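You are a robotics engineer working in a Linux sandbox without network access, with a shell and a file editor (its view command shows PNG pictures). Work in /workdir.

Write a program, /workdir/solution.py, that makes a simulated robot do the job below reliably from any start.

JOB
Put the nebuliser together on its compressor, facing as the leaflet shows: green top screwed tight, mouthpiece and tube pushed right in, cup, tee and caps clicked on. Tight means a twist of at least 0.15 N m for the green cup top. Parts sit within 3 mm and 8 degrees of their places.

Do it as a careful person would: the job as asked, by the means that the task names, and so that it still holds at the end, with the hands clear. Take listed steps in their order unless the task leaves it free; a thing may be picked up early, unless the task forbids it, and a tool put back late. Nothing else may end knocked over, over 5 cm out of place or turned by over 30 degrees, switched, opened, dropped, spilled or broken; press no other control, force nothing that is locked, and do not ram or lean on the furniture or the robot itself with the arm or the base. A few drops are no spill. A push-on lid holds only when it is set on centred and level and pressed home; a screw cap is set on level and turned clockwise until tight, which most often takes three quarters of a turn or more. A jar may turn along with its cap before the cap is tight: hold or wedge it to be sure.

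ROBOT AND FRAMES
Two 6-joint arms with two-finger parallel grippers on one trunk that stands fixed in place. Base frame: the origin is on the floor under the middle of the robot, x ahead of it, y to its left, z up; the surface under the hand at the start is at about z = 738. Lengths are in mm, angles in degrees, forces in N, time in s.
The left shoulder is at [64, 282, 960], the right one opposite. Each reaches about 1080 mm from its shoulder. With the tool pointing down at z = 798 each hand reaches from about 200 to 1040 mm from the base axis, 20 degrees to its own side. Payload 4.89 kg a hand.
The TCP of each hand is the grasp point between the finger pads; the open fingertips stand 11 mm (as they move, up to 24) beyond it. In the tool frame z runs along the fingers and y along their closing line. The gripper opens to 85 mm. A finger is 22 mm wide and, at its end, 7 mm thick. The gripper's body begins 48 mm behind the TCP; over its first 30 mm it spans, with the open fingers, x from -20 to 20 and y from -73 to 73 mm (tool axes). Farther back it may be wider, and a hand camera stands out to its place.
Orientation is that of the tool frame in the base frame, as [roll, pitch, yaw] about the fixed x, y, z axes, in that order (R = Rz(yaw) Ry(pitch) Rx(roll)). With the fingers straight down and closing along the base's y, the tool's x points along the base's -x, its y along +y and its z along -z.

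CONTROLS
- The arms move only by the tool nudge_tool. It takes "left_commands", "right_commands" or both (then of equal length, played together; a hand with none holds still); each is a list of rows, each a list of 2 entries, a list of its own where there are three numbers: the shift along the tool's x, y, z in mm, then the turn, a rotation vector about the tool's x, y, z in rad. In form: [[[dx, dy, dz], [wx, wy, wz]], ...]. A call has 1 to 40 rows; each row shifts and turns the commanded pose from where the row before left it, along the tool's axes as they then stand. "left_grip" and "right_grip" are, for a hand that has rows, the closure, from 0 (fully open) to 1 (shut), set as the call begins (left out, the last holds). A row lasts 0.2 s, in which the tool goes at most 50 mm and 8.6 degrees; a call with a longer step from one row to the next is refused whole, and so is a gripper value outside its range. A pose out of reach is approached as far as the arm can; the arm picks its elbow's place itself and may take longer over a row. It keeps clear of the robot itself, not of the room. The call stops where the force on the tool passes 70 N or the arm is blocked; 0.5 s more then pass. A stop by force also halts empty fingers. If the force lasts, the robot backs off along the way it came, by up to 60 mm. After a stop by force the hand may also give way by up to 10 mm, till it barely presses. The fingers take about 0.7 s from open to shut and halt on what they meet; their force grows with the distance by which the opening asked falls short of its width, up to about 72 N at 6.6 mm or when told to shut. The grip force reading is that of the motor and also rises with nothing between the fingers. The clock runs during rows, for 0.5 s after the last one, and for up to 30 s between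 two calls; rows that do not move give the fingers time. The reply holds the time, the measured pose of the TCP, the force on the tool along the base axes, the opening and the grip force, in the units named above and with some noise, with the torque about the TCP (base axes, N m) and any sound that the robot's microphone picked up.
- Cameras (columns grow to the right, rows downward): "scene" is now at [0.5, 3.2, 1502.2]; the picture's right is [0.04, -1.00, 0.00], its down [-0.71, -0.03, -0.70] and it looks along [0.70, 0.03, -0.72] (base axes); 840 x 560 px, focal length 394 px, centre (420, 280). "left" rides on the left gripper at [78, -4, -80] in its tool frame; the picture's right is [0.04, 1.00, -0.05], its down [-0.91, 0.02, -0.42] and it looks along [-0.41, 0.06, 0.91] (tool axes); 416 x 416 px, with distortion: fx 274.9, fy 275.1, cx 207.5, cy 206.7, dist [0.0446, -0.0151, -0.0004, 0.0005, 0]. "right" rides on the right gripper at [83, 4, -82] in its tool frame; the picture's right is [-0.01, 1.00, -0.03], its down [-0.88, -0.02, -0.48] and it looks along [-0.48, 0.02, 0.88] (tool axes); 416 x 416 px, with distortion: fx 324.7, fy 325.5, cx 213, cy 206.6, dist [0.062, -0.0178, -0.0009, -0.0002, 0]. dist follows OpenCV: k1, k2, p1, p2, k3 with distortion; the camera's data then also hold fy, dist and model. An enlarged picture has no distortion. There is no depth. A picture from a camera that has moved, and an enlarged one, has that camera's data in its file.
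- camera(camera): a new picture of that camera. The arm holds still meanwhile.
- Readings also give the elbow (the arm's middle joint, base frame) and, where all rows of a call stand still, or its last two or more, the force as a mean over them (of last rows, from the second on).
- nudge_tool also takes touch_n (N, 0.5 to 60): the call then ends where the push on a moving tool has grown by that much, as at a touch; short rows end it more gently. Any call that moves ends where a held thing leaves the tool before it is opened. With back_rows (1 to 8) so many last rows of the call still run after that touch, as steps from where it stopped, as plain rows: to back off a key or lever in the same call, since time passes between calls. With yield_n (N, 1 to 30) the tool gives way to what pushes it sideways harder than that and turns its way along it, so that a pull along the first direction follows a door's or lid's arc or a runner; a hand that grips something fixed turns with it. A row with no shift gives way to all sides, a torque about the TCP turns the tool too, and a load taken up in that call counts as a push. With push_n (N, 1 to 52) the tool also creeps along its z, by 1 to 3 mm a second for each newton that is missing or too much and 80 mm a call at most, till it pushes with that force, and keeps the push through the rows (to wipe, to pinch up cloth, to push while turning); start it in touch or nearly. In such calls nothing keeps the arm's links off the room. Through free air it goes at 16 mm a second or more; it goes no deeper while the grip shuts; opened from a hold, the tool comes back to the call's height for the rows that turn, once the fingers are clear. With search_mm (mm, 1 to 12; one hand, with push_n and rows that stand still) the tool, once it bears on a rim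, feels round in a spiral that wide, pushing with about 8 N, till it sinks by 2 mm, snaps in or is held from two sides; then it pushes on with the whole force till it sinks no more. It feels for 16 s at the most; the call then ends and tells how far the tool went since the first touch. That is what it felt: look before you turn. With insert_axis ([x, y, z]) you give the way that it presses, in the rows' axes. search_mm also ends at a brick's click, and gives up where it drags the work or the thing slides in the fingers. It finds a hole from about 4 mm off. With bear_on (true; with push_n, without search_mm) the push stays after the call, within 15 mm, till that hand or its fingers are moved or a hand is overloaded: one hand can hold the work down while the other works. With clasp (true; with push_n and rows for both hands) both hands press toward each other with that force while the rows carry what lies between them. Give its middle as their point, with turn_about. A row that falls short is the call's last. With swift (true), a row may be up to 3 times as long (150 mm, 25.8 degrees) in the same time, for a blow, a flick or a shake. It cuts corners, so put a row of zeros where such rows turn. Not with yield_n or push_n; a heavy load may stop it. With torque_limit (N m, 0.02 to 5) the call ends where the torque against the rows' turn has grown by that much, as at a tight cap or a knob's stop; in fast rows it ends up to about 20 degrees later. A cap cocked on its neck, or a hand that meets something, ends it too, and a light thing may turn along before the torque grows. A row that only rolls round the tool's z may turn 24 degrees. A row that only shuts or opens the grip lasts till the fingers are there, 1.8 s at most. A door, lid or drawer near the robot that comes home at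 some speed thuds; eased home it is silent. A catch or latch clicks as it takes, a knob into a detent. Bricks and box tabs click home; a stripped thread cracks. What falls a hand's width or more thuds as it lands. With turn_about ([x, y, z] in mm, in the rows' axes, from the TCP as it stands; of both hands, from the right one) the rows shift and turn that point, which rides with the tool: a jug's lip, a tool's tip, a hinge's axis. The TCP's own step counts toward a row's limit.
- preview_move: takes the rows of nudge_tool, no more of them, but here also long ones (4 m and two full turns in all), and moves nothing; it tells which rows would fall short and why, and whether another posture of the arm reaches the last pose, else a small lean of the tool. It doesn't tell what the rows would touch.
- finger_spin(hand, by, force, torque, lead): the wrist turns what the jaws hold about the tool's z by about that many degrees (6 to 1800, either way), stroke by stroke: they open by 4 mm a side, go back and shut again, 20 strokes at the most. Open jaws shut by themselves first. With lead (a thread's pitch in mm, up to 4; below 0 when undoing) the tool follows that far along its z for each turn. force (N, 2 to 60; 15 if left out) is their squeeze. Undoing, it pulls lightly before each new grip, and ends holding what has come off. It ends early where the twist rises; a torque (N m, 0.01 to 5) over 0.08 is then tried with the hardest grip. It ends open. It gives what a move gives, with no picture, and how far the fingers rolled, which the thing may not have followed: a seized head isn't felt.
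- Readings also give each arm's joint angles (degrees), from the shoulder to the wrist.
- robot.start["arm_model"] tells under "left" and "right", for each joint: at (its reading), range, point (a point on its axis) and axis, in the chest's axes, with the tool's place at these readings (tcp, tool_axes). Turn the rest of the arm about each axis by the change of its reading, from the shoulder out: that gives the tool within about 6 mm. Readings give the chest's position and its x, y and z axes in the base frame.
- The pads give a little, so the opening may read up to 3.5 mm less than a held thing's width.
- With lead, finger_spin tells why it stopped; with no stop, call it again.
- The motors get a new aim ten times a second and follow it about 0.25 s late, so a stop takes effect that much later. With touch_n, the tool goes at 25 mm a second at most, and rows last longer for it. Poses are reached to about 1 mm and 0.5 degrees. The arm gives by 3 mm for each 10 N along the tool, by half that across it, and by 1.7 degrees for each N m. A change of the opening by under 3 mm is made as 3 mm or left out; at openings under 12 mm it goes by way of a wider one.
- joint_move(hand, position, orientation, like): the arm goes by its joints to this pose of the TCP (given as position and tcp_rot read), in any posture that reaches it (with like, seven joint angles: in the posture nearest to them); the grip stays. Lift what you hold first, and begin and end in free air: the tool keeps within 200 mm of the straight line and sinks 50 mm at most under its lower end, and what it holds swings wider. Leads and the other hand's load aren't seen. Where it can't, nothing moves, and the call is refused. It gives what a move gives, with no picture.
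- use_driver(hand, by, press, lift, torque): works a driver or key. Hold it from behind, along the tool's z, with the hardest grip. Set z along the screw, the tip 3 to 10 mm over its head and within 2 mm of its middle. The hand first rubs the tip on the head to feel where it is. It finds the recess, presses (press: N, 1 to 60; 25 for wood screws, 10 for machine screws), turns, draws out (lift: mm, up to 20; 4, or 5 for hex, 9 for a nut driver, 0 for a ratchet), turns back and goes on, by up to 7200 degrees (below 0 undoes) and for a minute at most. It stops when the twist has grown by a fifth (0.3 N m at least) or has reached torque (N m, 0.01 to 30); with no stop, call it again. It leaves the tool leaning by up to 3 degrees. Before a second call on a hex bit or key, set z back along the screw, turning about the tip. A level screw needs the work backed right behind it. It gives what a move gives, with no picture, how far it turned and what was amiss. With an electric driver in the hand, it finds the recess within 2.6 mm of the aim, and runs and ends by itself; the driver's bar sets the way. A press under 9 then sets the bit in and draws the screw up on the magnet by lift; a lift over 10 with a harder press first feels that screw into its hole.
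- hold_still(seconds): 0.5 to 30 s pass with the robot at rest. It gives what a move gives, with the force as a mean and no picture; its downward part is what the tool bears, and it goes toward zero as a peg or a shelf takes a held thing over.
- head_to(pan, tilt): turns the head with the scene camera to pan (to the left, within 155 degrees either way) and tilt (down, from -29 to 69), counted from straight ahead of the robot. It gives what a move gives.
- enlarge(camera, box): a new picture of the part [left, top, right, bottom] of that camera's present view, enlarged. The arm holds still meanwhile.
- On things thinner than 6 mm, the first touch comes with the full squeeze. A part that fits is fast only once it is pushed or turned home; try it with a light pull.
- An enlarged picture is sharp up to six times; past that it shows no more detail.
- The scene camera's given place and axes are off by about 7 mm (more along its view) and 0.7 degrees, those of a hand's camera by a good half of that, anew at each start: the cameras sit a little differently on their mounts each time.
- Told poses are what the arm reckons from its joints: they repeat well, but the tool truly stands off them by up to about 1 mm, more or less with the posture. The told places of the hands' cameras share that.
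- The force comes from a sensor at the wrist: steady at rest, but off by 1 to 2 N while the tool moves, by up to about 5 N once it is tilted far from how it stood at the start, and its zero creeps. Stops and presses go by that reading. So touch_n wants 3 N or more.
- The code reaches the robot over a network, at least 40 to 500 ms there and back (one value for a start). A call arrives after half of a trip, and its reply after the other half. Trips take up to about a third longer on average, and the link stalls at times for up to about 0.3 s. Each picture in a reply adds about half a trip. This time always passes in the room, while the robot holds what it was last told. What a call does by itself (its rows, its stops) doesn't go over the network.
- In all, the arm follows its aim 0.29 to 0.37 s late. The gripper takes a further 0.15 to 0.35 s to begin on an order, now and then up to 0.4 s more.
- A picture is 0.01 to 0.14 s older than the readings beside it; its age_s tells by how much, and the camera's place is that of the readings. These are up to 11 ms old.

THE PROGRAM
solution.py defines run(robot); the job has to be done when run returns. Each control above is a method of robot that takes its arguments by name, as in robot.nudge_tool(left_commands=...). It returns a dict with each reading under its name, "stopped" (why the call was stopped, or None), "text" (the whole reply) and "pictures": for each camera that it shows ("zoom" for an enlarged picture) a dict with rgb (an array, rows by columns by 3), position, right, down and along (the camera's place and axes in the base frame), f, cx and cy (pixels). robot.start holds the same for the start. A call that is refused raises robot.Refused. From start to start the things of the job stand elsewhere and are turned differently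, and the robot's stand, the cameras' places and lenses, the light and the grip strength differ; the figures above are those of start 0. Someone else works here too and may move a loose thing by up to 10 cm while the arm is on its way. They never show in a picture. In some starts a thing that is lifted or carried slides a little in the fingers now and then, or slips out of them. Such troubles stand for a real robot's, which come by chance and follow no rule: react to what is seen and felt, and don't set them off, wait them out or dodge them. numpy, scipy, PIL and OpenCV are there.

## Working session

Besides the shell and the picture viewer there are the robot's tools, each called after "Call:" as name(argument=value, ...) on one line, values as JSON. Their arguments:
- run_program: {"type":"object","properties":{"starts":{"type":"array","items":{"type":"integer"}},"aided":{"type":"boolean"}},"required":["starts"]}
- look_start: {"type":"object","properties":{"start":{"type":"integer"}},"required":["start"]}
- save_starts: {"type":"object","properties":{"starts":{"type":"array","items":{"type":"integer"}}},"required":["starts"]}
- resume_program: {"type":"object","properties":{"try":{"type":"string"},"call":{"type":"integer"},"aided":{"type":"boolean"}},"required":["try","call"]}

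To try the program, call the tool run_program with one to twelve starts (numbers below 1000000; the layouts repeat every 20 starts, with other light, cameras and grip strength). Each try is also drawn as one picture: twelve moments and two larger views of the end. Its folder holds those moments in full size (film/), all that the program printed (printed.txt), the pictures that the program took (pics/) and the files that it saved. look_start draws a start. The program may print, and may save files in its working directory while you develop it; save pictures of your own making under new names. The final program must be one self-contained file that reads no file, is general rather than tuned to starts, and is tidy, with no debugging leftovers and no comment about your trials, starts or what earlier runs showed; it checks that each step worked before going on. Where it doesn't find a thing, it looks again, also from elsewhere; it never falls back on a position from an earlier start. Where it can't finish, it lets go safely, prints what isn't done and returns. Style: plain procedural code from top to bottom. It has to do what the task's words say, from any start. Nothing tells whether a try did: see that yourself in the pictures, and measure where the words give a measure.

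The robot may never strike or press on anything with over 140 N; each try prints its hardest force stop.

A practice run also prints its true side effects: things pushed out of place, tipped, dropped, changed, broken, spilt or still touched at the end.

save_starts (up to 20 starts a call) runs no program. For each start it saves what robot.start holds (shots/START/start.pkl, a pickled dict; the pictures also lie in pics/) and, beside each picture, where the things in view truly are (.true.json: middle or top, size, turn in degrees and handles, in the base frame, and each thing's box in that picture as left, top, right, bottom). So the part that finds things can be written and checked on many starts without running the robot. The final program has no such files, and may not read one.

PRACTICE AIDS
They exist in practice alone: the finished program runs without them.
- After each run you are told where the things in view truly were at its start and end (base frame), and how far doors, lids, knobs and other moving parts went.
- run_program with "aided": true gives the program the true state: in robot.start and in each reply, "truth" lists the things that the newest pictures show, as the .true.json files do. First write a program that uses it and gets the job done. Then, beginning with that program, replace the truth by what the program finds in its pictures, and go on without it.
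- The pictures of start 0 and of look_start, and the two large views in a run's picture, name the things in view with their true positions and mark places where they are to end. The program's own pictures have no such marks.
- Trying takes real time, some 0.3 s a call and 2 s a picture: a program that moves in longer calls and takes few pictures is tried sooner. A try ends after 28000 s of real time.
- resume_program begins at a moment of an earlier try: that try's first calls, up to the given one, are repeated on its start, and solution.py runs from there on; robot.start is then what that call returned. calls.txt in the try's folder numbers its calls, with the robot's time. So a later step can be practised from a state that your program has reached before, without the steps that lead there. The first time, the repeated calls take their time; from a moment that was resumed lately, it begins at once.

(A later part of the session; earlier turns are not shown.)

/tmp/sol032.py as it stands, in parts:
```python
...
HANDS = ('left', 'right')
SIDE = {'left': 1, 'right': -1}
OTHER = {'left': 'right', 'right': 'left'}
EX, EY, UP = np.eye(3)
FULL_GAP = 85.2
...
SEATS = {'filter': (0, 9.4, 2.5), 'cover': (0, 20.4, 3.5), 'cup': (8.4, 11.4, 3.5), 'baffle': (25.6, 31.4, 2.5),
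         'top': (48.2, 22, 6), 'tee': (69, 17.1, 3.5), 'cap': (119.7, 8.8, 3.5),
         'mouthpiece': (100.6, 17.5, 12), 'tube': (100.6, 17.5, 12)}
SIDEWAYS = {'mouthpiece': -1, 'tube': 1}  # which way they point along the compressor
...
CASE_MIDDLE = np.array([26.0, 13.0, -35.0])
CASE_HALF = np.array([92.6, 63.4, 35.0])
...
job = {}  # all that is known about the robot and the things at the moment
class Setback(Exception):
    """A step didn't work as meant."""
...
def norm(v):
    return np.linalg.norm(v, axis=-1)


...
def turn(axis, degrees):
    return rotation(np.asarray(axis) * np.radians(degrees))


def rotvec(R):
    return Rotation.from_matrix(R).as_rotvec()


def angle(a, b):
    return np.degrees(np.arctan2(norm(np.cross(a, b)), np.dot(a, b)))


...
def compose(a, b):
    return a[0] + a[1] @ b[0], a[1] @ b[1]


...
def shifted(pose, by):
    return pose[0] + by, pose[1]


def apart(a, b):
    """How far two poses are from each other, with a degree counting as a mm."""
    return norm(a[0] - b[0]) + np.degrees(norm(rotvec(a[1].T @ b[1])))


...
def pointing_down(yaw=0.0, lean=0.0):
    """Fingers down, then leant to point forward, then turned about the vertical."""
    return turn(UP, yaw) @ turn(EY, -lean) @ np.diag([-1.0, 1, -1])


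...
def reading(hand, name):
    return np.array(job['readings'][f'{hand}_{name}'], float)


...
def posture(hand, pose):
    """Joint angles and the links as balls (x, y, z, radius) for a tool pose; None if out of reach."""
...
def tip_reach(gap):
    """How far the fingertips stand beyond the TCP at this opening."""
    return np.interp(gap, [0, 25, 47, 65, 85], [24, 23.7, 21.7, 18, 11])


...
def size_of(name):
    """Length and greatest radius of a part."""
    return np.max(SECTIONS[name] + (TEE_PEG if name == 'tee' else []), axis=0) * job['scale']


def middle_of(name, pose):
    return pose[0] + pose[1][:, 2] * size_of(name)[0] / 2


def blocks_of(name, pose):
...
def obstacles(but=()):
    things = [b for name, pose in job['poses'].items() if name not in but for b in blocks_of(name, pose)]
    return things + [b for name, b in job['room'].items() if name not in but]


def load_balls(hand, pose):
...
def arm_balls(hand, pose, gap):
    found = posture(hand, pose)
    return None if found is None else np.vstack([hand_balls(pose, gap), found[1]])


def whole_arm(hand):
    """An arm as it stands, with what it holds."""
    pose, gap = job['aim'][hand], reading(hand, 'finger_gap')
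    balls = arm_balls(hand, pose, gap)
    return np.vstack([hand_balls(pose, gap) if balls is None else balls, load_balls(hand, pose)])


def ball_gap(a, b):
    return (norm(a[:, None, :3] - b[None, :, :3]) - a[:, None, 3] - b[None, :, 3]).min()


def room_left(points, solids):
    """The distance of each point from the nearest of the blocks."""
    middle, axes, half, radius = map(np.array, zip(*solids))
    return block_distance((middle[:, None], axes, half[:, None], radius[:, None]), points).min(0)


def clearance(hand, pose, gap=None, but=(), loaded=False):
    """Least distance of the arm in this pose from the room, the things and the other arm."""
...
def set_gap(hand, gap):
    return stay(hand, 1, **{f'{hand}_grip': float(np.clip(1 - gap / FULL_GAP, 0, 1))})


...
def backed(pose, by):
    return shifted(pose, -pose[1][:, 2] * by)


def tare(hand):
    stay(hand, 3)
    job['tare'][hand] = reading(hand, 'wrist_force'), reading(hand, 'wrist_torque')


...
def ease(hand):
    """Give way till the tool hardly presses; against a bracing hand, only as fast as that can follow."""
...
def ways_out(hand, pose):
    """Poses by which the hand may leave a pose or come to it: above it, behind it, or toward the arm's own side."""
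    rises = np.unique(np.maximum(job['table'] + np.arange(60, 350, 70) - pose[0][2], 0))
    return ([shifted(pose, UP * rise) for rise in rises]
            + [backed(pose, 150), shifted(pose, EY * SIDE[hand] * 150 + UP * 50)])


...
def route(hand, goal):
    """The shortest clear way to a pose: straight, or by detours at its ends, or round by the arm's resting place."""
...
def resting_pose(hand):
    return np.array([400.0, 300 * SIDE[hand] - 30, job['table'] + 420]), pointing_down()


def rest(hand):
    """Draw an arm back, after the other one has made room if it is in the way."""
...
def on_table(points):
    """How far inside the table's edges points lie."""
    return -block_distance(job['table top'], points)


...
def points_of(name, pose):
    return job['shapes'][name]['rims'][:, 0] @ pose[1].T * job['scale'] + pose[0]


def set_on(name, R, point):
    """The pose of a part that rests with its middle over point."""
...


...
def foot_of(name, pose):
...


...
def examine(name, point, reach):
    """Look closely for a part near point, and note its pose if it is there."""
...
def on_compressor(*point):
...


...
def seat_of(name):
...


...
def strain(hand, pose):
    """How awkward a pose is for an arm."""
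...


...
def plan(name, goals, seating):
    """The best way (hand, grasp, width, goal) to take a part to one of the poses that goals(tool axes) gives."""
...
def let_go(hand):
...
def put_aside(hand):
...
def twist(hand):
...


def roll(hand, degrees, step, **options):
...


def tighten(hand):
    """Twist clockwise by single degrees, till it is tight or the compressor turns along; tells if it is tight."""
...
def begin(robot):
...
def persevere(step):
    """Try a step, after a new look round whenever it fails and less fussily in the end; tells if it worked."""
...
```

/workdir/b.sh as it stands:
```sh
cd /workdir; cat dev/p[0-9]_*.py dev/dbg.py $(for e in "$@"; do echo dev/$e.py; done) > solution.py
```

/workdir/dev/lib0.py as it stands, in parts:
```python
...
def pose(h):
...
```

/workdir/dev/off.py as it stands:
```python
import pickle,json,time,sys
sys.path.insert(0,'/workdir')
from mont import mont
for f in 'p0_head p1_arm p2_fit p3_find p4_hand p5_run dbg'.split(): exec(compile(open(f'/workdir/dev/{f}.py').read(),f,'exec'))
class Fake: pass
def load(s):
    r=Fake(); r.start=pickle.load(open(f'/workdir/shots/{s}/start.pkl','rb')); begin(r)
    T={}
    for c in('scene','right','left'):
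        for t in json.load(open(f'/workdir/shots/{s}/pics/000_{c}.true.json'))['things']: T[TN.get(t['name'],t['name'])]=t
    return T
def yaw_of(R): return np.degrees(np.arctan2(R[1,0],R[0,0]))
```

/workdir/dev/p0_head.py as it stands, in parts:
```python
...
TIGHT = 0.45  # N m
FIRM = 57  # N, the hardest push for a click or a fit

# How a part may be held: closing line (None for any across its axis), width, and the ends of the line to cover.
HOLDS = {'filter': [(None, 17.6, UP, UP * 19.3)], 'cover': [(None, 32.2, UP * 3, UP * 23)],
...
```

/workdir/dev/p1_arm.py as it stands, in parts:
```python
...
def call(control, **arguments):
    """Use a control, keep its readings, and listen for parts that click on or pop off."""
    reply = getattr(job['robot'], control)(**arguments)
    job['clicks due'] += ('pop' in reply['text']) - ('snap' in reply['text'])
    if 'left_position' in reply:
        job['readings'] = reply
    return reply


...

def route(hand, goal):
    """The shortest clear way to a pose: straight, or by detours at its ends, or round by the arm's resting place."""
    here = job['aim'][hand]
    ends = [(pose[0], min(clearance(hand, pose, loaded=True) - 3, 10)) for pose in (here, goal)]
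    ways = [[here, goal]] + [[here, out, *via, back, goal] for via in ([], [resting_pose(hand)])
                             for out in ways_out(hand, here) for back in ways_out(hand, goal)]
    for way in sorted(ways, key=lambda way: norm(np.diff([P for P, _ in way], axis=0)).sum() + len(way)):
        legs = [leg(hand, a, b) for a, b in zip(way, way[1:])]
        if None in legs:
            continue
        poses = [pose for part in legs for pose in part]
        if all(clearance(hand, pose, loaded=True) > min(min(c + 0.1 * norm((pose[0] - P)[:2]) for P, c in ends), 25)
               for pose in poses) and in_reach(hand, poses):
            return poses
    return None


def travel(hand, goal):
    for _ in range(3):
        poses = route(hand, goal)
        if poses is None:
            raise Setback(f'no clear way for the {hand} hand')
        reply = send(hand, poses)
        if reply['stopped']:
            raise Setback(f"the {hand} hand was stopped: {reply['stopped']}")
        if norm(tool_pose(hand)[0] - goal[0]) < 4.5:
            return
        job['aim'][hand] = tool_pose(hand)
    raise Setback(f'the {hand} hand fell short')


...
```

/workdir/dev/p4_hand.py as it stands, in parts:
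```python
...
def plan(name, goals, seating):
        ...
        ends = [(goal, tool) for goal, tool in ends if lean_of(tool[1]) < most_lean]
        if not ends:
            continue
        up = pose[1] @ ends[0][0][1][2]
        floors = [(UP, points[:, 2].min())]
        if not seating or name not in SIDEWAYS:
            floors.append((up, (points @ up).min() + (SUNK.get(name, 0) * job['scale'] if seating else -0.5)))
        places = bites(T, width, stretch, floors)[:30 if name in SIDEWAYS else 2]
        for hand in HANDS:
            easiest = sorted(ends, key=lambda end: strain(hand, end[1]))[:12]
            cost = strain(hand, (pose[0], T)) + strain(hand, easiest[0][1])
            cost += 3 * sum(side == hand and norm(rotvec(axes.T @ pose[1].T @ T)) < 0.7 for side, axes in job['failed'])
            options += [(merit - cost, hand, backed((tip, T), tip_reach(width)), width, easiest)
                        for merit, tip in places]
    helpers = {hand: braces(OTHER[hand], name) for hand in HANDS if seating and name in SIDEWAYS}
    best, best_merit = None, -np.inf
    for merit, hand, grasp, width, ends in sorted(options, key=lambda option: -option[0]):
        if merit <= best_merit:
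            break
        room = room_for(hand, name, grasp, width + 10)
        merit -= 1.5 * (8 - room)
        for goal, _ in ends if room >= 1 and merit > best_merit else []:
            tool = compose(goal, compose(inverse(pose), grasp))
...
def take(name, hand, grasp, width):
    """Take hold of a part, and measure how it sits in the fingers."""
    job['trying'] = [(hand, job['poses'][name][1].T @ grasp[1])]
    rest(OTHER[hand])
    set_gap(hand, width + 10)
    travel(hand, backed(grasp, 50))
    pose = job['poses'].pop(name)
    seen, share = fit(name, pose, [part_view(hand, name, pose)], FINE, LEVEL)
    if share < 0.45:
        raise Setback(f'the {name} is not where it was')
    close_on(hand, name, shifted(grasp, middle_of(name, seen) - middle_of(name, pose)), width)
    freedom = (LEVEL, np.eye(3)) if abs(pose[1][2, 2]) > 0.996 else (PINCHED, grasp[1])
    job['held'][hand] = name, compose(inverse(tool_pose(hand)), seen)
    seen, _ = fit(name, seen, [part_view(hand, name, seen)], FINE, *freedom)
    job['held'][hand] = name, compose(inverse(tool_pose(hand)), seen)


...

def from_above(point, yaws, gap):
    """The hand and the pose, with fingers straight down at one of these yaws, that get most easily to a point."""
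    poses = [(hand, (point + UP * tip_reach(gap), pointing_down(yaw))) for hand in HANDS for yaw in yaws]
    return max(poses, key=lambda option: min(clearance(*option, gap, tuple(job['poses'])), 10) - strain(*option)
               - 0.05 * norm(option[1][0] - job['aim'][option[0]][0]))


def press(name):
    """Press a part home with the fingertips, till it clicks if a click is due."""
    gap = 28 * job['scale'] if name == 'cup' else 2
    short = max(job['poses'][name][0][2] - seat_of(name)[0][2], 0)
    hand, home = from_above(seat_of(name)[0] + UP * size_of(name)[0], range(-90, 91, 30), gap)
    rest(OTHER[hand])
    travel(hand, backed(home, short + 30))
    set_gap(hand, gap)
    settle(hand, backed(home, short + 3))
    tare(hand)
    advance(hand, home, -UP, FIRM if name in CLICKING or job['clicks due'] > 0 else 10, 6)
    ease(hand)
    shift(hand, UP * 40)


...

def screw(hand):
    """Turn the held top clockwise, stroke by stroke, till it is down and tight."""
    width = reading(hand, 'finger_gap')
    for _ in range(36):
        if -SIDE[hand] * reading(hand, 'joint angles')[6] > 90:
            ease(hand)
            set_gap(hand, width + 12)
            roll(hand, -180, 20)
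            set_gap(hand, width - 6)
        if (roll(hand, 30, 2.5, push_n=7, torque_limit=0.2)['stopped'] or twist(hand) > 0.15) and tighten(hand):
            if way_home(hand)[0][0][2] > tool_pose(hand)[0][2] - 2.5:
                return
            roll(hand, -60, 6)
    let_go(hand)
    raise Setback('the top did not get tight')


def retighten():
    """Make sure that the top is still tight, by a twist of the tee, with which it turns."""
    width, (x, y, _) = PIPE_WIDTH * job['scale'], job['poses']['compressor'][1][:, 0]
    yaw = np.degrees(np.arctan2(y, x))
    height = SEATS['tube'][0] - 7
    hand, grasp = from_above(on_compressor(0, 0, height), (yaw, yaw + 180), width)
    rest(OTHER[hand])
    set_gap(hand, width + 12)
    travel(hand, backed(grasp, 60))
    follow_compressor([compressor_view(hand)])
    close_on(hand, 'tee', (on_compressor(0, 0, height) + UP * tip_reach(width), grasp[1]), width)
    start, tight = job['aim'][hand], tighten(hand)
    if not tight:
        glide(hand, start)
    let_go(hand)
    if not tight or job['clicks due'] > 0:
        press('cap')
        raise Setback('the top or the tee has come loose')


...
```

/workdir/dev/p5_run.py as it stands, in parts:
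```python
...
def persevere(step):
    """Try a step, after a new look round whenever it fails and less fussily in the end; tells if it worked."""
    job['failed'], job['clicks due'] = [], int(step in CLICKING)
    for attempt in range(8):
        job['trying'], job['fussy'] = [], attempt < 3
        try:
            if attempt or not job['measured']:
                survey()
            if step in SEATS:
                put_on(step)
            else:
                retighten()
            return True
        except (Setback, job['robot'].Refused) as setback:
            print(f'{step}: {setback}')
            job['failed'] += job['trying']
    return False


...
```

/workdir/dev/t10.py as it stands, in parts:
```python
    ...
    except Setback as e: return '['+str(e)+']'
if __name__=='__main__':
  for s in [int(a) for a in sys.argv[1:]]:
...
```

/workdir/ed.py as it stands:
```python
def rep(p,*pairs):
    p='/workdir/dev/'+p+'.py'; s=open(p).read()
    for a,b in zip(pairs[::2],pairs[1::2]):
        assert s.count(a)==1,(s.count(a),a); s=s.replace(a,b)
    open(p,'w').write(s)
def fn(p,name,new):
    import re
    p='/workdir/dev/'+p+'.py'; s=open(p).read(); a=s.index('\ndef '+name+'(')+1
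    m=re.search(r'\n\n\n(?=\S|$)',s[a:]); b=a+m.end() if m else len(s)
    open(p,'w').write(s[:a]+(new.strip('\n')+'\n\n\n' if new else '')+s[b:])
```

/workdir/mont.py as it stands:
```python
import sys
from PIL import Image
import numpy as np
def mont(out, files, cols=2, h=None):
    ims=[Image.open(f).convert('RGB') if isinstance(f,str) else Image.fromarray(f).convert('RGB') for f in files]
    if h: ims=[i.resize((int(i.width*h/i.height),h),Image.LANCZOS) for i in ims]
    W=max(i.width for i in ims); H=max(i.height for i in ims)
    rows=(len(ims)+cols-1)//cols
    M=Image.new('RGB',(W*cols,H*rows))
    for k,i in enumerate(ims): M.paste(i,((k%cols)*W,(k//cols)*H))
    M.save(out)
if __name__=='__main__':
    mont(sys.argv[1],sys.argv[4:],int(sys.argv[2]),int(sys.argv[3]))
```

```bash
cd /workdir; nproc; cat > /tmp/e.py <<'E'
exec(open('/workdir/ed.py').read())
rep('p1_arm','def route(hand, goal):','def route(hand, goal, margin=25):',
"""        if all(clearance(hand, pose, loaded=True) > min(min(c + 0.1 * norm((pose[0] - P)[:2]) for P, c in ends), 25)
""","""        if all(clearance(hand, pose, loaded=True) > min(margin, *(c + 0.1 * norm((pose[0] - P)[:2]) for P, c in ends))
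""","        poses = route(hand, goal)\n","        poses = route(hand, goal) or route(hand, goal, 10)\n")
rep('p4_hand',"""        for hand in HANDS:
            easiest = sorted(ends, key=lambda end: strain(hand, end[1]))[:12]
            cost = strain(hand, (pose[0], T)) + strain(hand, easiest[0][1])
            cost += 3 * sum(side == hand and norm(rotvec(axes.T @ pose[1].T @ T)) < 0.7 for side, axes in job['failed'])
            options += [(merit - cost, hand, backed((tip, T), tip_reach(width)), width, easiest)
                        for merit, tip in places]
""","""        for hand in HANDS:
            easiest = sorted(ends, key=lambda end: strain(hand, end[1]))[:12]
            failures = sum(side == hand and norm(rotvec(axes.T @ pose[1].T @ T)) < 0.7 for side, axes in job['failed'])
            cost = strain(hand, (pose[0], T)) + strain(hand, easiest[0][1]) + 3 * failures
            options += [(merit - cost, hand, backed((tip, T), tip_reach(width)), width, easiest)
                        for merit, tip in places if failures < 3]
""")
fn('p4_hand','screw','''
def screw(hand, again):
    """Turn the held top clockwise, stroke by stroke, till it is tight; one that has stuck is first eased back."""
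    width = reading(hand, 'finger_gap')
    if again:
        roll(hand, -60, 6)
    for _ in range(36):
        if -SIDE[hand] * reading(hand, 'joint angles')[6] > 90:
            ease(hand)
            set_gap(hand, width + 12)
            roll(hand, -180, 20)
            set_gap(hand, width - 6)
        if (roll(hand, 30, 2.5, push_n=7, torque_limit=0.2)['stopped'] or twist(hand) > 0.15) and tighten(hand):
            return
    let_go(hand)
    raise Setback('the top did not get tight')
''')
rep('p5_run','screw(hand)','screw(hand, again)')
E
python /tmp/e.py; cat dev/p[0-9]_*.py | awk 'length>120'
python - <<'E'
import pickle,glob,numpy as np,collections
exec(open('/workdir/dev/off.py').read())
C=collections.defaultdict(list)
for f in sorted(glob.glob('/workdir/runs/0[23][2368]_*/job_filter.pkl')):
    j=pickle.load(open(f,'rb'))
    for n,p in j['poses'].items(): C[n].append((*p[0][:2],round(angle(p[1][:,2],UP)/10)*10))
for n,v in C.items():
    v=np.array(v); print(n,len(v),v[:,:2].min(0).round(),v[:,:2].max(0).round(),dict(collections.Counter(v[:,2].astype(int).tolist())))
E
for d in runs/03[23]_*; do echo -n "$(grep 'fit inspect top' $d/log.txt | tail -3 | head -2| awk '{for(i=1;i<=NF;i++) if($i=="ax") printf "%s ", $(i-1)}')| "; done
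```

```text
2
compressor 63 [ 575. -169.] [805. 161.] {0: 63}
rack 63 [ 657. -399.] [ 851. -140.] {0: 59, 180: 4}
cap 62 [ 460. -298.] [891. 391.] {0: 59, 10: 3}
top 63 [ 381. -287.] [813. 419.] {0: 63}
baffle 63 [415. -41.] [845. 406.] {0: 63}
tube 63 [ 543. -439.] [939. -42.] {90: 63}
tee 63 [ 522. -189.] [901. 312.] {100: 48, 0: 7, 90: 8}
mouthpiece 63 [ 461. -381.] [838. -23.] {100: 36, 90: 18, 80: 1, 110: 8}
cup 63 [460.  11.] [789. 446.] {90: 59, 0: 4}
cover 63 [ 455. -438.] [900. 459.] {0: 63}
filter 63 [ 500. -176.] [788. 119.] {0: 63}
0.2] 0.2] | -0.2] -0.2] | -1.1] -1.1] | -0.1] -0.1] | -0.2] -0.2] | -0.2] -0.2] | -0.1] -0.1] | -0.2] -0.2] | 0.4] 0.4] | -0.8] -0.8] | 0.2] 0.2] | ] ] | -0.6] -0.6] | -0.6] -0.6] | -0.6] -0.6] | 0.2] 0.2] | | -0.1] -0.1] | 0.2] 0.2] | -0.6] -0.6] | 0.2] 0.2] | 0.1] 0.1] | -0.2] -0.2] | -0.6] -0.6] | 
```

```bash
cd /workdir; cat > dev/mc.py <<'E'
# offline kinematic Monte Carlo of planner + routes: python dev/mc.py first last [v]
import os; os.environ['OMP_NUM_THREADS']='1'; os.environ['OPENBLAS_NUM_THREADS']='1'
import pickle,json,time,sys,glob,traceback
for f in 'p0_head p1_arm p2_fit p3_find p4_hand p5_run'.split(): exec(compile(open(f'/workdir/dev/{f}.py').read(),f,'exec'))
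np.set_printoptions(precision=2,suppress=True,linewidth=170)
class Fake:
    class Refused(Exception): pass
FILES=sorted(glob.glob('/workdir/runs/026_*/job_filter.pkl')+glob.glob('/workdir/runs/028_start21*/job_filter.pkl'))
GAP={}; TRUE={}; LOG=[]
def reading(h,n): return np.array(GAP[h]) if n=='finger_gap' else np.zeros(7 if n=='joint angles' else 3)
def tool_pose(h): return job['aim'][h] if 'aim' in job else (np.array(job['robot'].start[h+'_position']),pointing_down())
def send(h,poses,**o):
    for p in poses[-1:]:
        if posture(h,p) is None and apart(p,job['aim'][h])>1: LOG.append('(reach in %s)'%'<'.join(f.name for f in traceback.extract_stack()[-2:-5:-1]))
    job['aim'][h]=poses[-1]
    if h+'_grip' in o: GAP[h]=FULL_GAP*(1-o[h+'_grip'])
    return {'stopped':None}
def in_reach(h,p): return True
def fit(name,pose,*a,**k): return pose,0.8
def close_up(h,point,width): return {'told':compose(tool_pose(h),job['mount'][h]),'balls':np.zeros((0,4))}
def follow_compressor(s): pass
def advance(h,goal,*a): job['aim'][h]=goal; job['clicks due']=0 if not job['held'][h] else job['clicks due']; return 0
def close_on(h,n,g,w): send(h,[g]); GAP[h]=w; tare(h)
def screw(h,a): pass
def tighten(h): return True
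def recognise(name,shots,point,reach): TRUE[name]=job['poses'].get(name,TRUE[name]); return TRUE[name],0.8
def survey():
    for h in HANDS:
        if job['held'][h]: put_aside(h)
    for h in HANDS: rest(h)
    for n in SEATS:
        if n not in job['poses']: job['poses'][n]=TRUE[n]
def free(n,pose):
    if n=='compressor':
        b=blocks_of(n,pose)[0]; pts=b[0]+np.array([(x,y,z) for x in np.linspace(-1,1,13) for y in np.linspace(-1,1,9) for z in(-.9,-.5,0,1)])*CASE_HALF*job['scale']@b[1].T
    else: pts=points_of(n,pose)[::5]
    return room_left(pts,obstacles((n,'table'))).min()>20 and on_table(pts).min()>40 and pts[:,0].min()>360 and pts[:,0].max()<975 and abs(pts[:,1]).max()<490
def setup(seed):
    rng=np.random.default_rng(seed); f=FILES[seed%20]
    r=Fake(); r.start=pickle.load(open(f'/workdir/shots/{seed%20}/start.pkl','rb')); GAP.update(left=85,right=85); begin(r)
    job.update(pickle.load(open(f,'rb'))); job['done']=[]; job['aim']={h:resting_pose(h) for h in HANDS}; job['clicks due']=0
    job['poses']['filter']=np.array([rng.uniform(480,950),rng.uniform(-300,380),job['table']]),np.eye(3)
    for n in ['filter','compressor']+list(SEATS)+['compressor']:
        P,R=job['poses'][n]
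        if n in SIDEWAYS and rng.random()<.4: continue
        for k in range(200):
            d=np.r_[rng.uniform(-1,1,2)*(50 if n=='compressor' else 90+k),0]; Y=turn(UP,rng.uniform(0,360))
            if n=='compressor': m=on_compressor(*CASE_MIDDLE); pose=(m+d+Y@(P-m),Y@R)
            else: pose=set_on(n,Y@R,np.r_[middle_of(n,(P,R))[:2],job['table']]+d)
            if free(n,pose): job['poses'][n]=pose; break
    TRUE.clear(); TRUE.update(job['poses']); LOG.clear()
_print=print
def print(*a): LOG.append(' '.join(map(str,a)))
def trial(seed,until=None):
    setup(seed)
    for n in SEATS:
        if not examine(n,foot_of(n,job['poses'][n]),18): LOG.append('UNSEEN '+n)
    for step in [*SEATS,'last']:
        if step==until: return
        if not persevere(step): return 'FAIL '+step
    for h in HANDS: rest(h)
    return 'ok'
if __name__=='__main__' and len(sys.argv)>2:
    for seed in (range(int(sys.argv[1]),int(sys.argv[2])) if sys.argv[1]!='-' else map(int,sys.argv[2:])):
        t=time.time()
        try: res=trial(seed)
        except Exception as e: res='CRASH '+traceback.format_exc()[-400:]
        from itertools import groupby
        _print(seed,res,'%.0fs'%(time.time()-t),'; '.join('%s x%d'%(k,len(list(g))) for k,g in groupby(LOG)),flush=True)
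E
(timeout 400 python dev/mc.py 0 6 > /tmp/mc_a.log 2>&1 &  timeout 400 python dev/mc.py 6 12 > /tmp/mc_b.log 2>&1; wait); cat /tmp/mc_a.log /tmp/mc_b.log
```

```text
0 ok 14s last: no clear way for the right hand x1
1 ok 7s 
2 ok 9s 
3 ok 11s 
4 ok 8s 
5 ok 22s 
6 ok 13s 
7 ok 7s 
8 ok 16s tube: no hand can hold the tee x1
9 ok 11s 
10 ok 12s 
11 ok 11s 
```

```bash
cd /workdir; (python dev/mc.py 12 160 > /tmp/mc_a.log 2>&1 &  python dev/mc.py 160 308 > /tmp/mc_b.log 2>&1; wait); cat /tmp/mc_a.log /tmp/mc_b.log | grep -v -E "ok [0-9]+s $" | cut -c1-260
```

```text
Still running in the background as job /tmp/bash_jobs.1000/983cf2fbc6d1 (pid 9775).
```

```bash
cat /tmp/mc_a.log /tmp/mc_b.log | wc -l; cat /tmp/mc_a.log /tmp/mc_b.log | grep -v -E "ok [0-9]+s $" | cut -c1-260
```

```text
153
14 FAIL filter 85s filter: no hand can get at the filter x8
20 ok 17s last: no clear way for the left hand x1
21 FAIL filter 82s filter: no hand can get at the filter x8
34 ok 33s cup: no clear way for the left hand x1
40 FAIL cover 2s cover: no clear way for the right hand x8
55 FAIL filter 86s filter: no hand can get at the filter x8
56 ok 9s mouthpiece: no hand can hold the tee x1
58 ok 12s (reach in glide<shift<press) x2
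74 FAIL filter 89s filter: no hand can get at the filter x8
78 ok 21s cap: no clear way for the left hand x1; last: no clear way for the left hand x1
171 ok 15s tube: no hand can hold the tee x1
176 FAIL filter 83s filter: no hand can get at the filter x8
181 FAIL filter 78s filter: no hand can get at the filter x8
187 ok 17s cup: no clear way for the right hand x6
188 ok 8s cup: no clear way for the left hand x2
194 FAIL filter 88s filter: no hand can get at the filter x8
198 ok 22s cap: no clear way for the left hand x1
201 FAIL filter 87s filter: no hand can get at the filter x8
207 ok 11s mouthpiece: no hand can hold the tee x1
212 ok 7s cap: no clear way for the left hand x1
216 ok 10s tee: no clear way for the right hand x1
234 FAIL filter 87s filter: no hand can get at the filter x8
```

```bash
cd /workdir; kill -- -$(cat /tmp/bash_jobs.1000/983cf2fbc6d1/pid); cat > dev/mcd.py <<'E'
import sys; ARG=sys.argv[1:]; sys.argv=sys.argv[:1]
exec(open('/workdir/dev/mc.py').read())
def why(hand,pose,gap=None):
    balls = arm_balls(hand, pose, reading(hand, 'finger_gap') if gap is None else gap)
    if balls is None: return 'reach'
    balls[:, 3] += np.clip(balls[:, 3] - 10, 0, 45) * 0.3
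    balls = np.vstack([balls, load_balls(hand, pose)])
    o={n:(room_left(balls[:,:3],blocks_of(n,p))-balls[:,3]) for n,p in job['poses'].items()}
    o.update({n:(room_left(balls[:,:3],[b])-balls[:,3]) for n,b in job['room'].items()})
    n=min(o,key=lambda n:o[n].min())
    return '%s %d ball%d other %d'%(n,o[n].min(),o[n].argmin(),ball_gap(balls,whole_arm(OTHER[hand])))
_travel=travel; NN=[0]
def travel(h,goal):
    try: _travel(h,goal)
    except Setback:
        NN[0]+=1
        if NN[0]<2:
            _print('NOWAY',h,'<'.join(f.name for f in traceback.extract_stack()[-2:-5:-1]),'held',job['held'][h] and job['held'][h][0],'other',job['aim'][OTHER[h]][0].round())
            for tag,p in (('here',job['aim'][h]),('goal',goal)):
                _print('  ',tag,p[0].round(),p[1][:,2],why(h,p),posture(h,p) and posture(h,p)[0].round(),[int(clearance(h,q,loaded=True)) for q in ways_out(h,p)])
        raise
if __name__=='__main__':
    for s in ARG: NN[0]=0; _print(s,trial(int(s)),LOG[:2])
E
python dev/mcd.py 40 187 188 20 0 34 78 198 212 216
cat > /tmp/v35.py <<'E'
exec(open('/workdir/dev/mcd.py').read())
for s in (14,21,55,176):
    setup(s); P,R=job['poses']['filter']; _print(s,P,job['scale'],seat_of('filter')[0],len(job['failed']),plan('filter',lambda T:[(P,R)],False) is not None)
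    for h in HANDS:
        for yaw in (0,90): _print('   ',h,why(h,(seat_of('filter')[0]+UP*(12+23.7),pointing_down(yaw)),28))
E
python /tmp/v35.py
```

```text
NOWAY right press<put_on<persevere held None other [ 400.  270. 1157.]
   here [877. -39. 882.] [ 0.1  -0.04 -0.99] cover 33 ball18 other 359 [17. 64. 30. 99. 94. 38.] [33, 87, -999, -999, -999, 110]
   goal [884. -42. 881.] [ 0.  0. -1.] reach None [-999, -999, -999, -999, -999, 110]
40 FAIL cover ['cover: no clear way for the right hand', 'cover: no clear way for the right hand']
NOWAY right take<bring<put_on held None other [ 400.  270. 1166.]
   here [ 400. -330. 1166.] [ 0.  0. -1.] compressor 397 ball0 other 444 [ -8. -23. 104.  82.  90.  -8.] [397, 453, 449]
   goal [614. 281. 820.] [ 0.57 -0.43 -0.7 ] cup 31 ball0 other 93 [ 54.  76.  25.  99. 135. -44.] [31, 28, -999, -999, -999, -999, 34]
187 ok ['cup: no clear way for the right hand', 'cup: no clear way for the right hand']
NOWAY left take<bring<put_on held None other [ 400. -330. 1152.]
   here [ 400.  270. 1152.] [ 0.  0. -1.] side wall 117 ball41 other 457 [  3. -20. 105.  85.  90.   3.] [117, 122, 47]
   goal [450. 208. 798.] [ 0.65 -0.24 -0.72] cup 22 ball2 other 524 [  5.  41. 155. 239.  79. -11.] [22, -999, 134, 115, 105, -999, -999]
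188 ok ['cup: no clear way for the left hand', 'cup: no clear way for the left hand']
NOWAY left retighten<persevere<trial held None other [ 400. -330. 1157.]
   here [760. -20. 981.] [ 0.17  0.04 -0.98] cap 39 ball17 other 280 [ 25.  45.  53. 106.  96.  38.] [39, 61, 127, 180, 112]
   goal [784. -79. 977.] [ 0.  0. -1.] reach None [-999, -999, -999, -999, 93]
20 ok ['last: no clear way for the left hand']
NOWAY right retighten<persevere<trial held None other [ 400.  270. 1157.]
   here [824. -25. 988.] [ 0.05  0.17 -0.98] tube 54 ball18 other 346 [ 16.  51.  41.  97.  82. -58.] [54, 72, 141, -999, 148]
   goal [805.  68. 977.] [ 0.  0. -1.] reach None [-999, -999, -999, -999, 93]
0 ok ['last: no clear way for the right hand']
NOWAY left take<bring<put_on held None other [ 400. -330. 1161.]
   here [ 400.  270. 1161.] [ 0.  0. -1.] side wall 127 ball41 other 444 [  3. -20. 103.  84.  90.   3.] [127, 132, 51]
   goal [370.  95. 808.] [ 0.45 -0.53 -0.72] cup 21 ball2 other 449 [ 16.  36. 156. 231.  68. -24.] [21, -999, 129, 94, 76, -999, -999]
34 ok ['cup: no clear way for the left hand']
NOWAY left press<put_on<persevere held None other [ 400. -330. 1157.]
   here [ 789.  -51. 1011.] [ 0.09 -0.05 -0.99] cap 41 ball18 other 302 [24. 54. 32. 92. 89. -5.] [41, 106, -999, 148]
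   goal [ 795.  -55. 1002.] [ 0.  0. -1.] reach None [-999, -999, -999, -999, 140]
78 ok ['cap: no clear way for the left hand', 'last: no clear way for the left hand']
NOWAY left press<put_on<persevere held None other [ 400. -330. 1157.]
   here [ 769.  -76. 1011.] [ 0.09 -0.05 -0.99] cap 41 ball18 other 276 [26. 53. 34. 92. 90. -4.] [41, 106, -999, 146]
   goal [ 775.  -79. 1002.] [ 0.  0. -1.] reach None [-999, -999, -999, -999, 137]
198 ok ['cap: no clear way for the left hand']
NOWAY left press<put_on<persevere held None other [ 400. -330. 1162.]
   here [ 744. -104. 1018.] [ 0.08 -0.07 -0.99] cap 41 ball18 other 248 [ 28.  52.  34.  92.  88. -15.] [41, 104, -999, 150]
   goal [ 749. -109. 1009.] [ 0.  0. -1.] reach None [-999, -999, -999, -999, 140]
212 ok ['cap: no clear way for the left hand']
NOWAY right take<bring<put_on held None other [ 400.  270. 1161.]
   here [ 400. -330. 1161.] [ 0.  0. -1.] top 363 ball0 other 453 [ -8. -23. 105.  83.  90.  -8.] [363, 460, 447]
   goal [512. 364. 820.] [ 0.07  0.08 -0.99] tee 5 ball0 other 27 [ 52.  66.  37. 108.  90.   2.] [5, -32, -69, -999, -999, -77, 18]
216 ok ['tee: no clear way for the right hand']
14 [934.39  96.04 741.4 ] 1.0352133773705359 [497.59 103.88 813.85] 0 False
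    left compressor 3 ball17 other 311
    left compressor 3 ball17 other 311
    right compressor 3 ball17 other 82
    right compressor 3 ball17 other 82
21 [948.58  73.82 751.11] 0.980652580619473 [705.34  83.11 819.76] 0 False
    left compressor 4 ball1 other 362
    left compressor 4 ball17 other 362
    right compressor 4 ball1 other 210
    right compressor 4 ball17 other 210
55 [935.59 246.82 748.57] 0.9476868201160648 [552.35  46.66 814.89] 0 False
    left compressor 5 ball17 other 279
    left compressor 5 ball17 other 279
    right compressor 5 ball17 other 157
    right compressor 5 ball17 other 157
176 [ 960.94 -214.08  741.1 ] 0.9777241192578122 [615.34 -69.45 809.51] 0 False
    left compressor 4 ball1 other 218
    left compressor 4 ball17 other 218
    right compressor 4 ball1 other 269
    right compressor 4 ball17 other 269
```

```bash
cd /workdir; cat > /tmp/e.py <<'E'
exec(open('/workdir/ed.py').read())
fn('p4_hand','from_above','''
def from_above(point, gap, yaws, leans=(0,)):
    """The hand and the pose that get the fingertips to a point most easily; leaning, they get their low edge there."""
    options = []
    for hand, yaw, lean in product(HANDS, yaws, leans):
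        R = pointing_down(yaw, lean)
        pose = point - R @ [11 * np.sign(lean), 0, tip_reach(gap)], R
        room = min(clearance(hand, shifted(pose, UP * rise), gap, tuple(job['poses'])) for rise in (0, 50))
        cost = strain(hand, pose) + 3 * lean + 0.05 * norm(pose[0] - job['aim'][hand][0]) - min(room, 10)
        options.append((cost, hand, pose))
    return min(options, key=lambda option: option[0])[1:]
''')
rep('p4_hand',"size_of(name)[0], range(-90, 91, 30), gap)","size_of(name)[0], gap, range(-90, 91, 30), (0, 10, 20))",
"(yaw, yaw + 180), width)","width, (yaw, yaw + 180))","travel(hand, backed(grasp, 60))","travel(hand, backed(grasp, 50))")
rep('p5_run','range(8)','range(10)')
s=open('/workdir/dev/mc.py').read()
s=s.replace("    return room_left(pts","    m,A,h,_=job['room']['leaflet']; q=(pts-m)@A\n    if ((q[:,0]>0)&(abs(q[:,1])<h[1]+30)).any(): return False\n    return room_left(pts")
open('/workdir/dev/mc.py','w').write(s)
E
python /tmp/e.py; cat dev/p[0-9]_*.py | awk 'length>120'
(python dev/mc.py - 0 14 20 21 40 55 58 74 78 176 181 194 198 201 212 234 > /tmp/mc_a.log 2>&1 &  timeout 500 python dev/mc.py 300 330 > /tmp/mc_b.log 2>&1; wait); cat /tmp/mc_a.log /tmp/mc_b.log | wc -l; cat /tmp/mc_a.log /tmp/mc_b.log | grep -v -E "ok [0-9]+s $" | cut -c1-260
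```

```text
46
21 ok 195s tube: no clear way for the left hand x6
55 ok 9s mouthpiece: no hand can hold the tee x1
312 ok 13s tube: no hand can hold the tee x1
319 ok 11s tee: no clear way for the left hand x3
```

```bash
cd /workdir; timeout 550 python dev/mcd.py 319 21
```

```text
NOWAY left take<bring<put_on held None other [ 400. -330. 1155.]
   here [ 400.  270. 1155.] [ 0.  0. -1.] side wall 88 ball41 other 454 [  3. -20. 104.  85.  90.   3.] [88, 93, 12]
   goal [463. 226. 794.] [ 0.57 -0.4  -0.72] tee 32 ball17 other 573 [ -8.  39. 156. 230.  62. -33.] [33, -999, 69, 69, 69, -999, -999]
319 ok ['tee: no clear way for the left hand', 'tee: no clear way for the left hand']
NOWAY left take<bring<put_on held None other [ 400. -330. 1171.]
   here [ 400.  270. 1171.] [ 0. -0. -1.] side wall 138 ball48 other 454 [  3. -19. 102.  82.  90.   3.] [138, 138, 49]
   goal [ 502. -419.  831.] [ 0.08 -0.26 -0.96] tube 37 ball16 other 26 [ 53.  68.  34. 117.  84.  92.] [16, -10, -53, -999, -999, -46, 45]
21 ok ['tube: no clear way for the left hand', 'tube: no clear way for the left hand']
```

```bash
cd /workdir; cat > /tmp/e.py <<'E'
exec(open('/workdir/ed.py').read())
rep('p4_hand',"""    job['trying'] = [(hand, job['poses'][name][1].T @ grasp[1])]
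    rest(OTHER[hand])
    set_gap(hand, width + 10)
    travel(hand, backed(grasp, 50))
""","""    grip = hand, job['poses'][name][1].T @ grasp[1]
    rest(OTHER[hand])
    set_gap(hand, width + 10)
    job['trying'] = [grip] * CHANCES  # a grip that the hand can't get to is given up at once
    travel(hand, backed(grasp, 50))
    job['trying'] = [grip]
""","if failures < 3]","if failures < CHANCES]")
rep('p0_head',"FIRM = 57  # N, the hardest push for a click or a fit\n","FIRM = 57  # N, the hardest push for a click or a fit\nCHANCES = 3  # how often a grip may fail before it is given up\n")
E
python /tmp/e.py; cat dev/p[0-9]_*.py | awk 'length>120'; sh b.sh
(timeout 560 python dev/mc.py - 319 21 187 188 34 216 $(seq 330 380) > /tmp/mc_a.log 2>&1 &  timeout 560 python dev/mc.py 400 460 > /tmp/mc_b.log 2>&1; wait); cat /tmp/mc_a.log /tmp/mc_b.log | wc -l; cat /tmp/mc_a.log /tmp/mc_b.log | grep -v -E "ok [0-9]+s $" | cut -c1-260
```

```text
81
319 ok 11s tee: no clear way for the left hand x1
21 ok 160s tube: no clear way for the left hand x2
187 ok 15s cup: no clear way for the right hand x2
188 ok 8s cup: no clear way for the left hand x1
34 ok 35s cup: no clear way for the left hand x1
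216 ok 9s tee: no clear way for the right hand x1
348 ok 14s mouthpiece: no clear way for the left hand x1
357 ok 8s mouthpiece: no clear way for the left hand x1
```

```bash
cd /workdir; nohup nice python dev/mc.py 500 700 > /tmp/mc_c.log 2>&1 & 
sleep 1; echo started
```

```text
started
```

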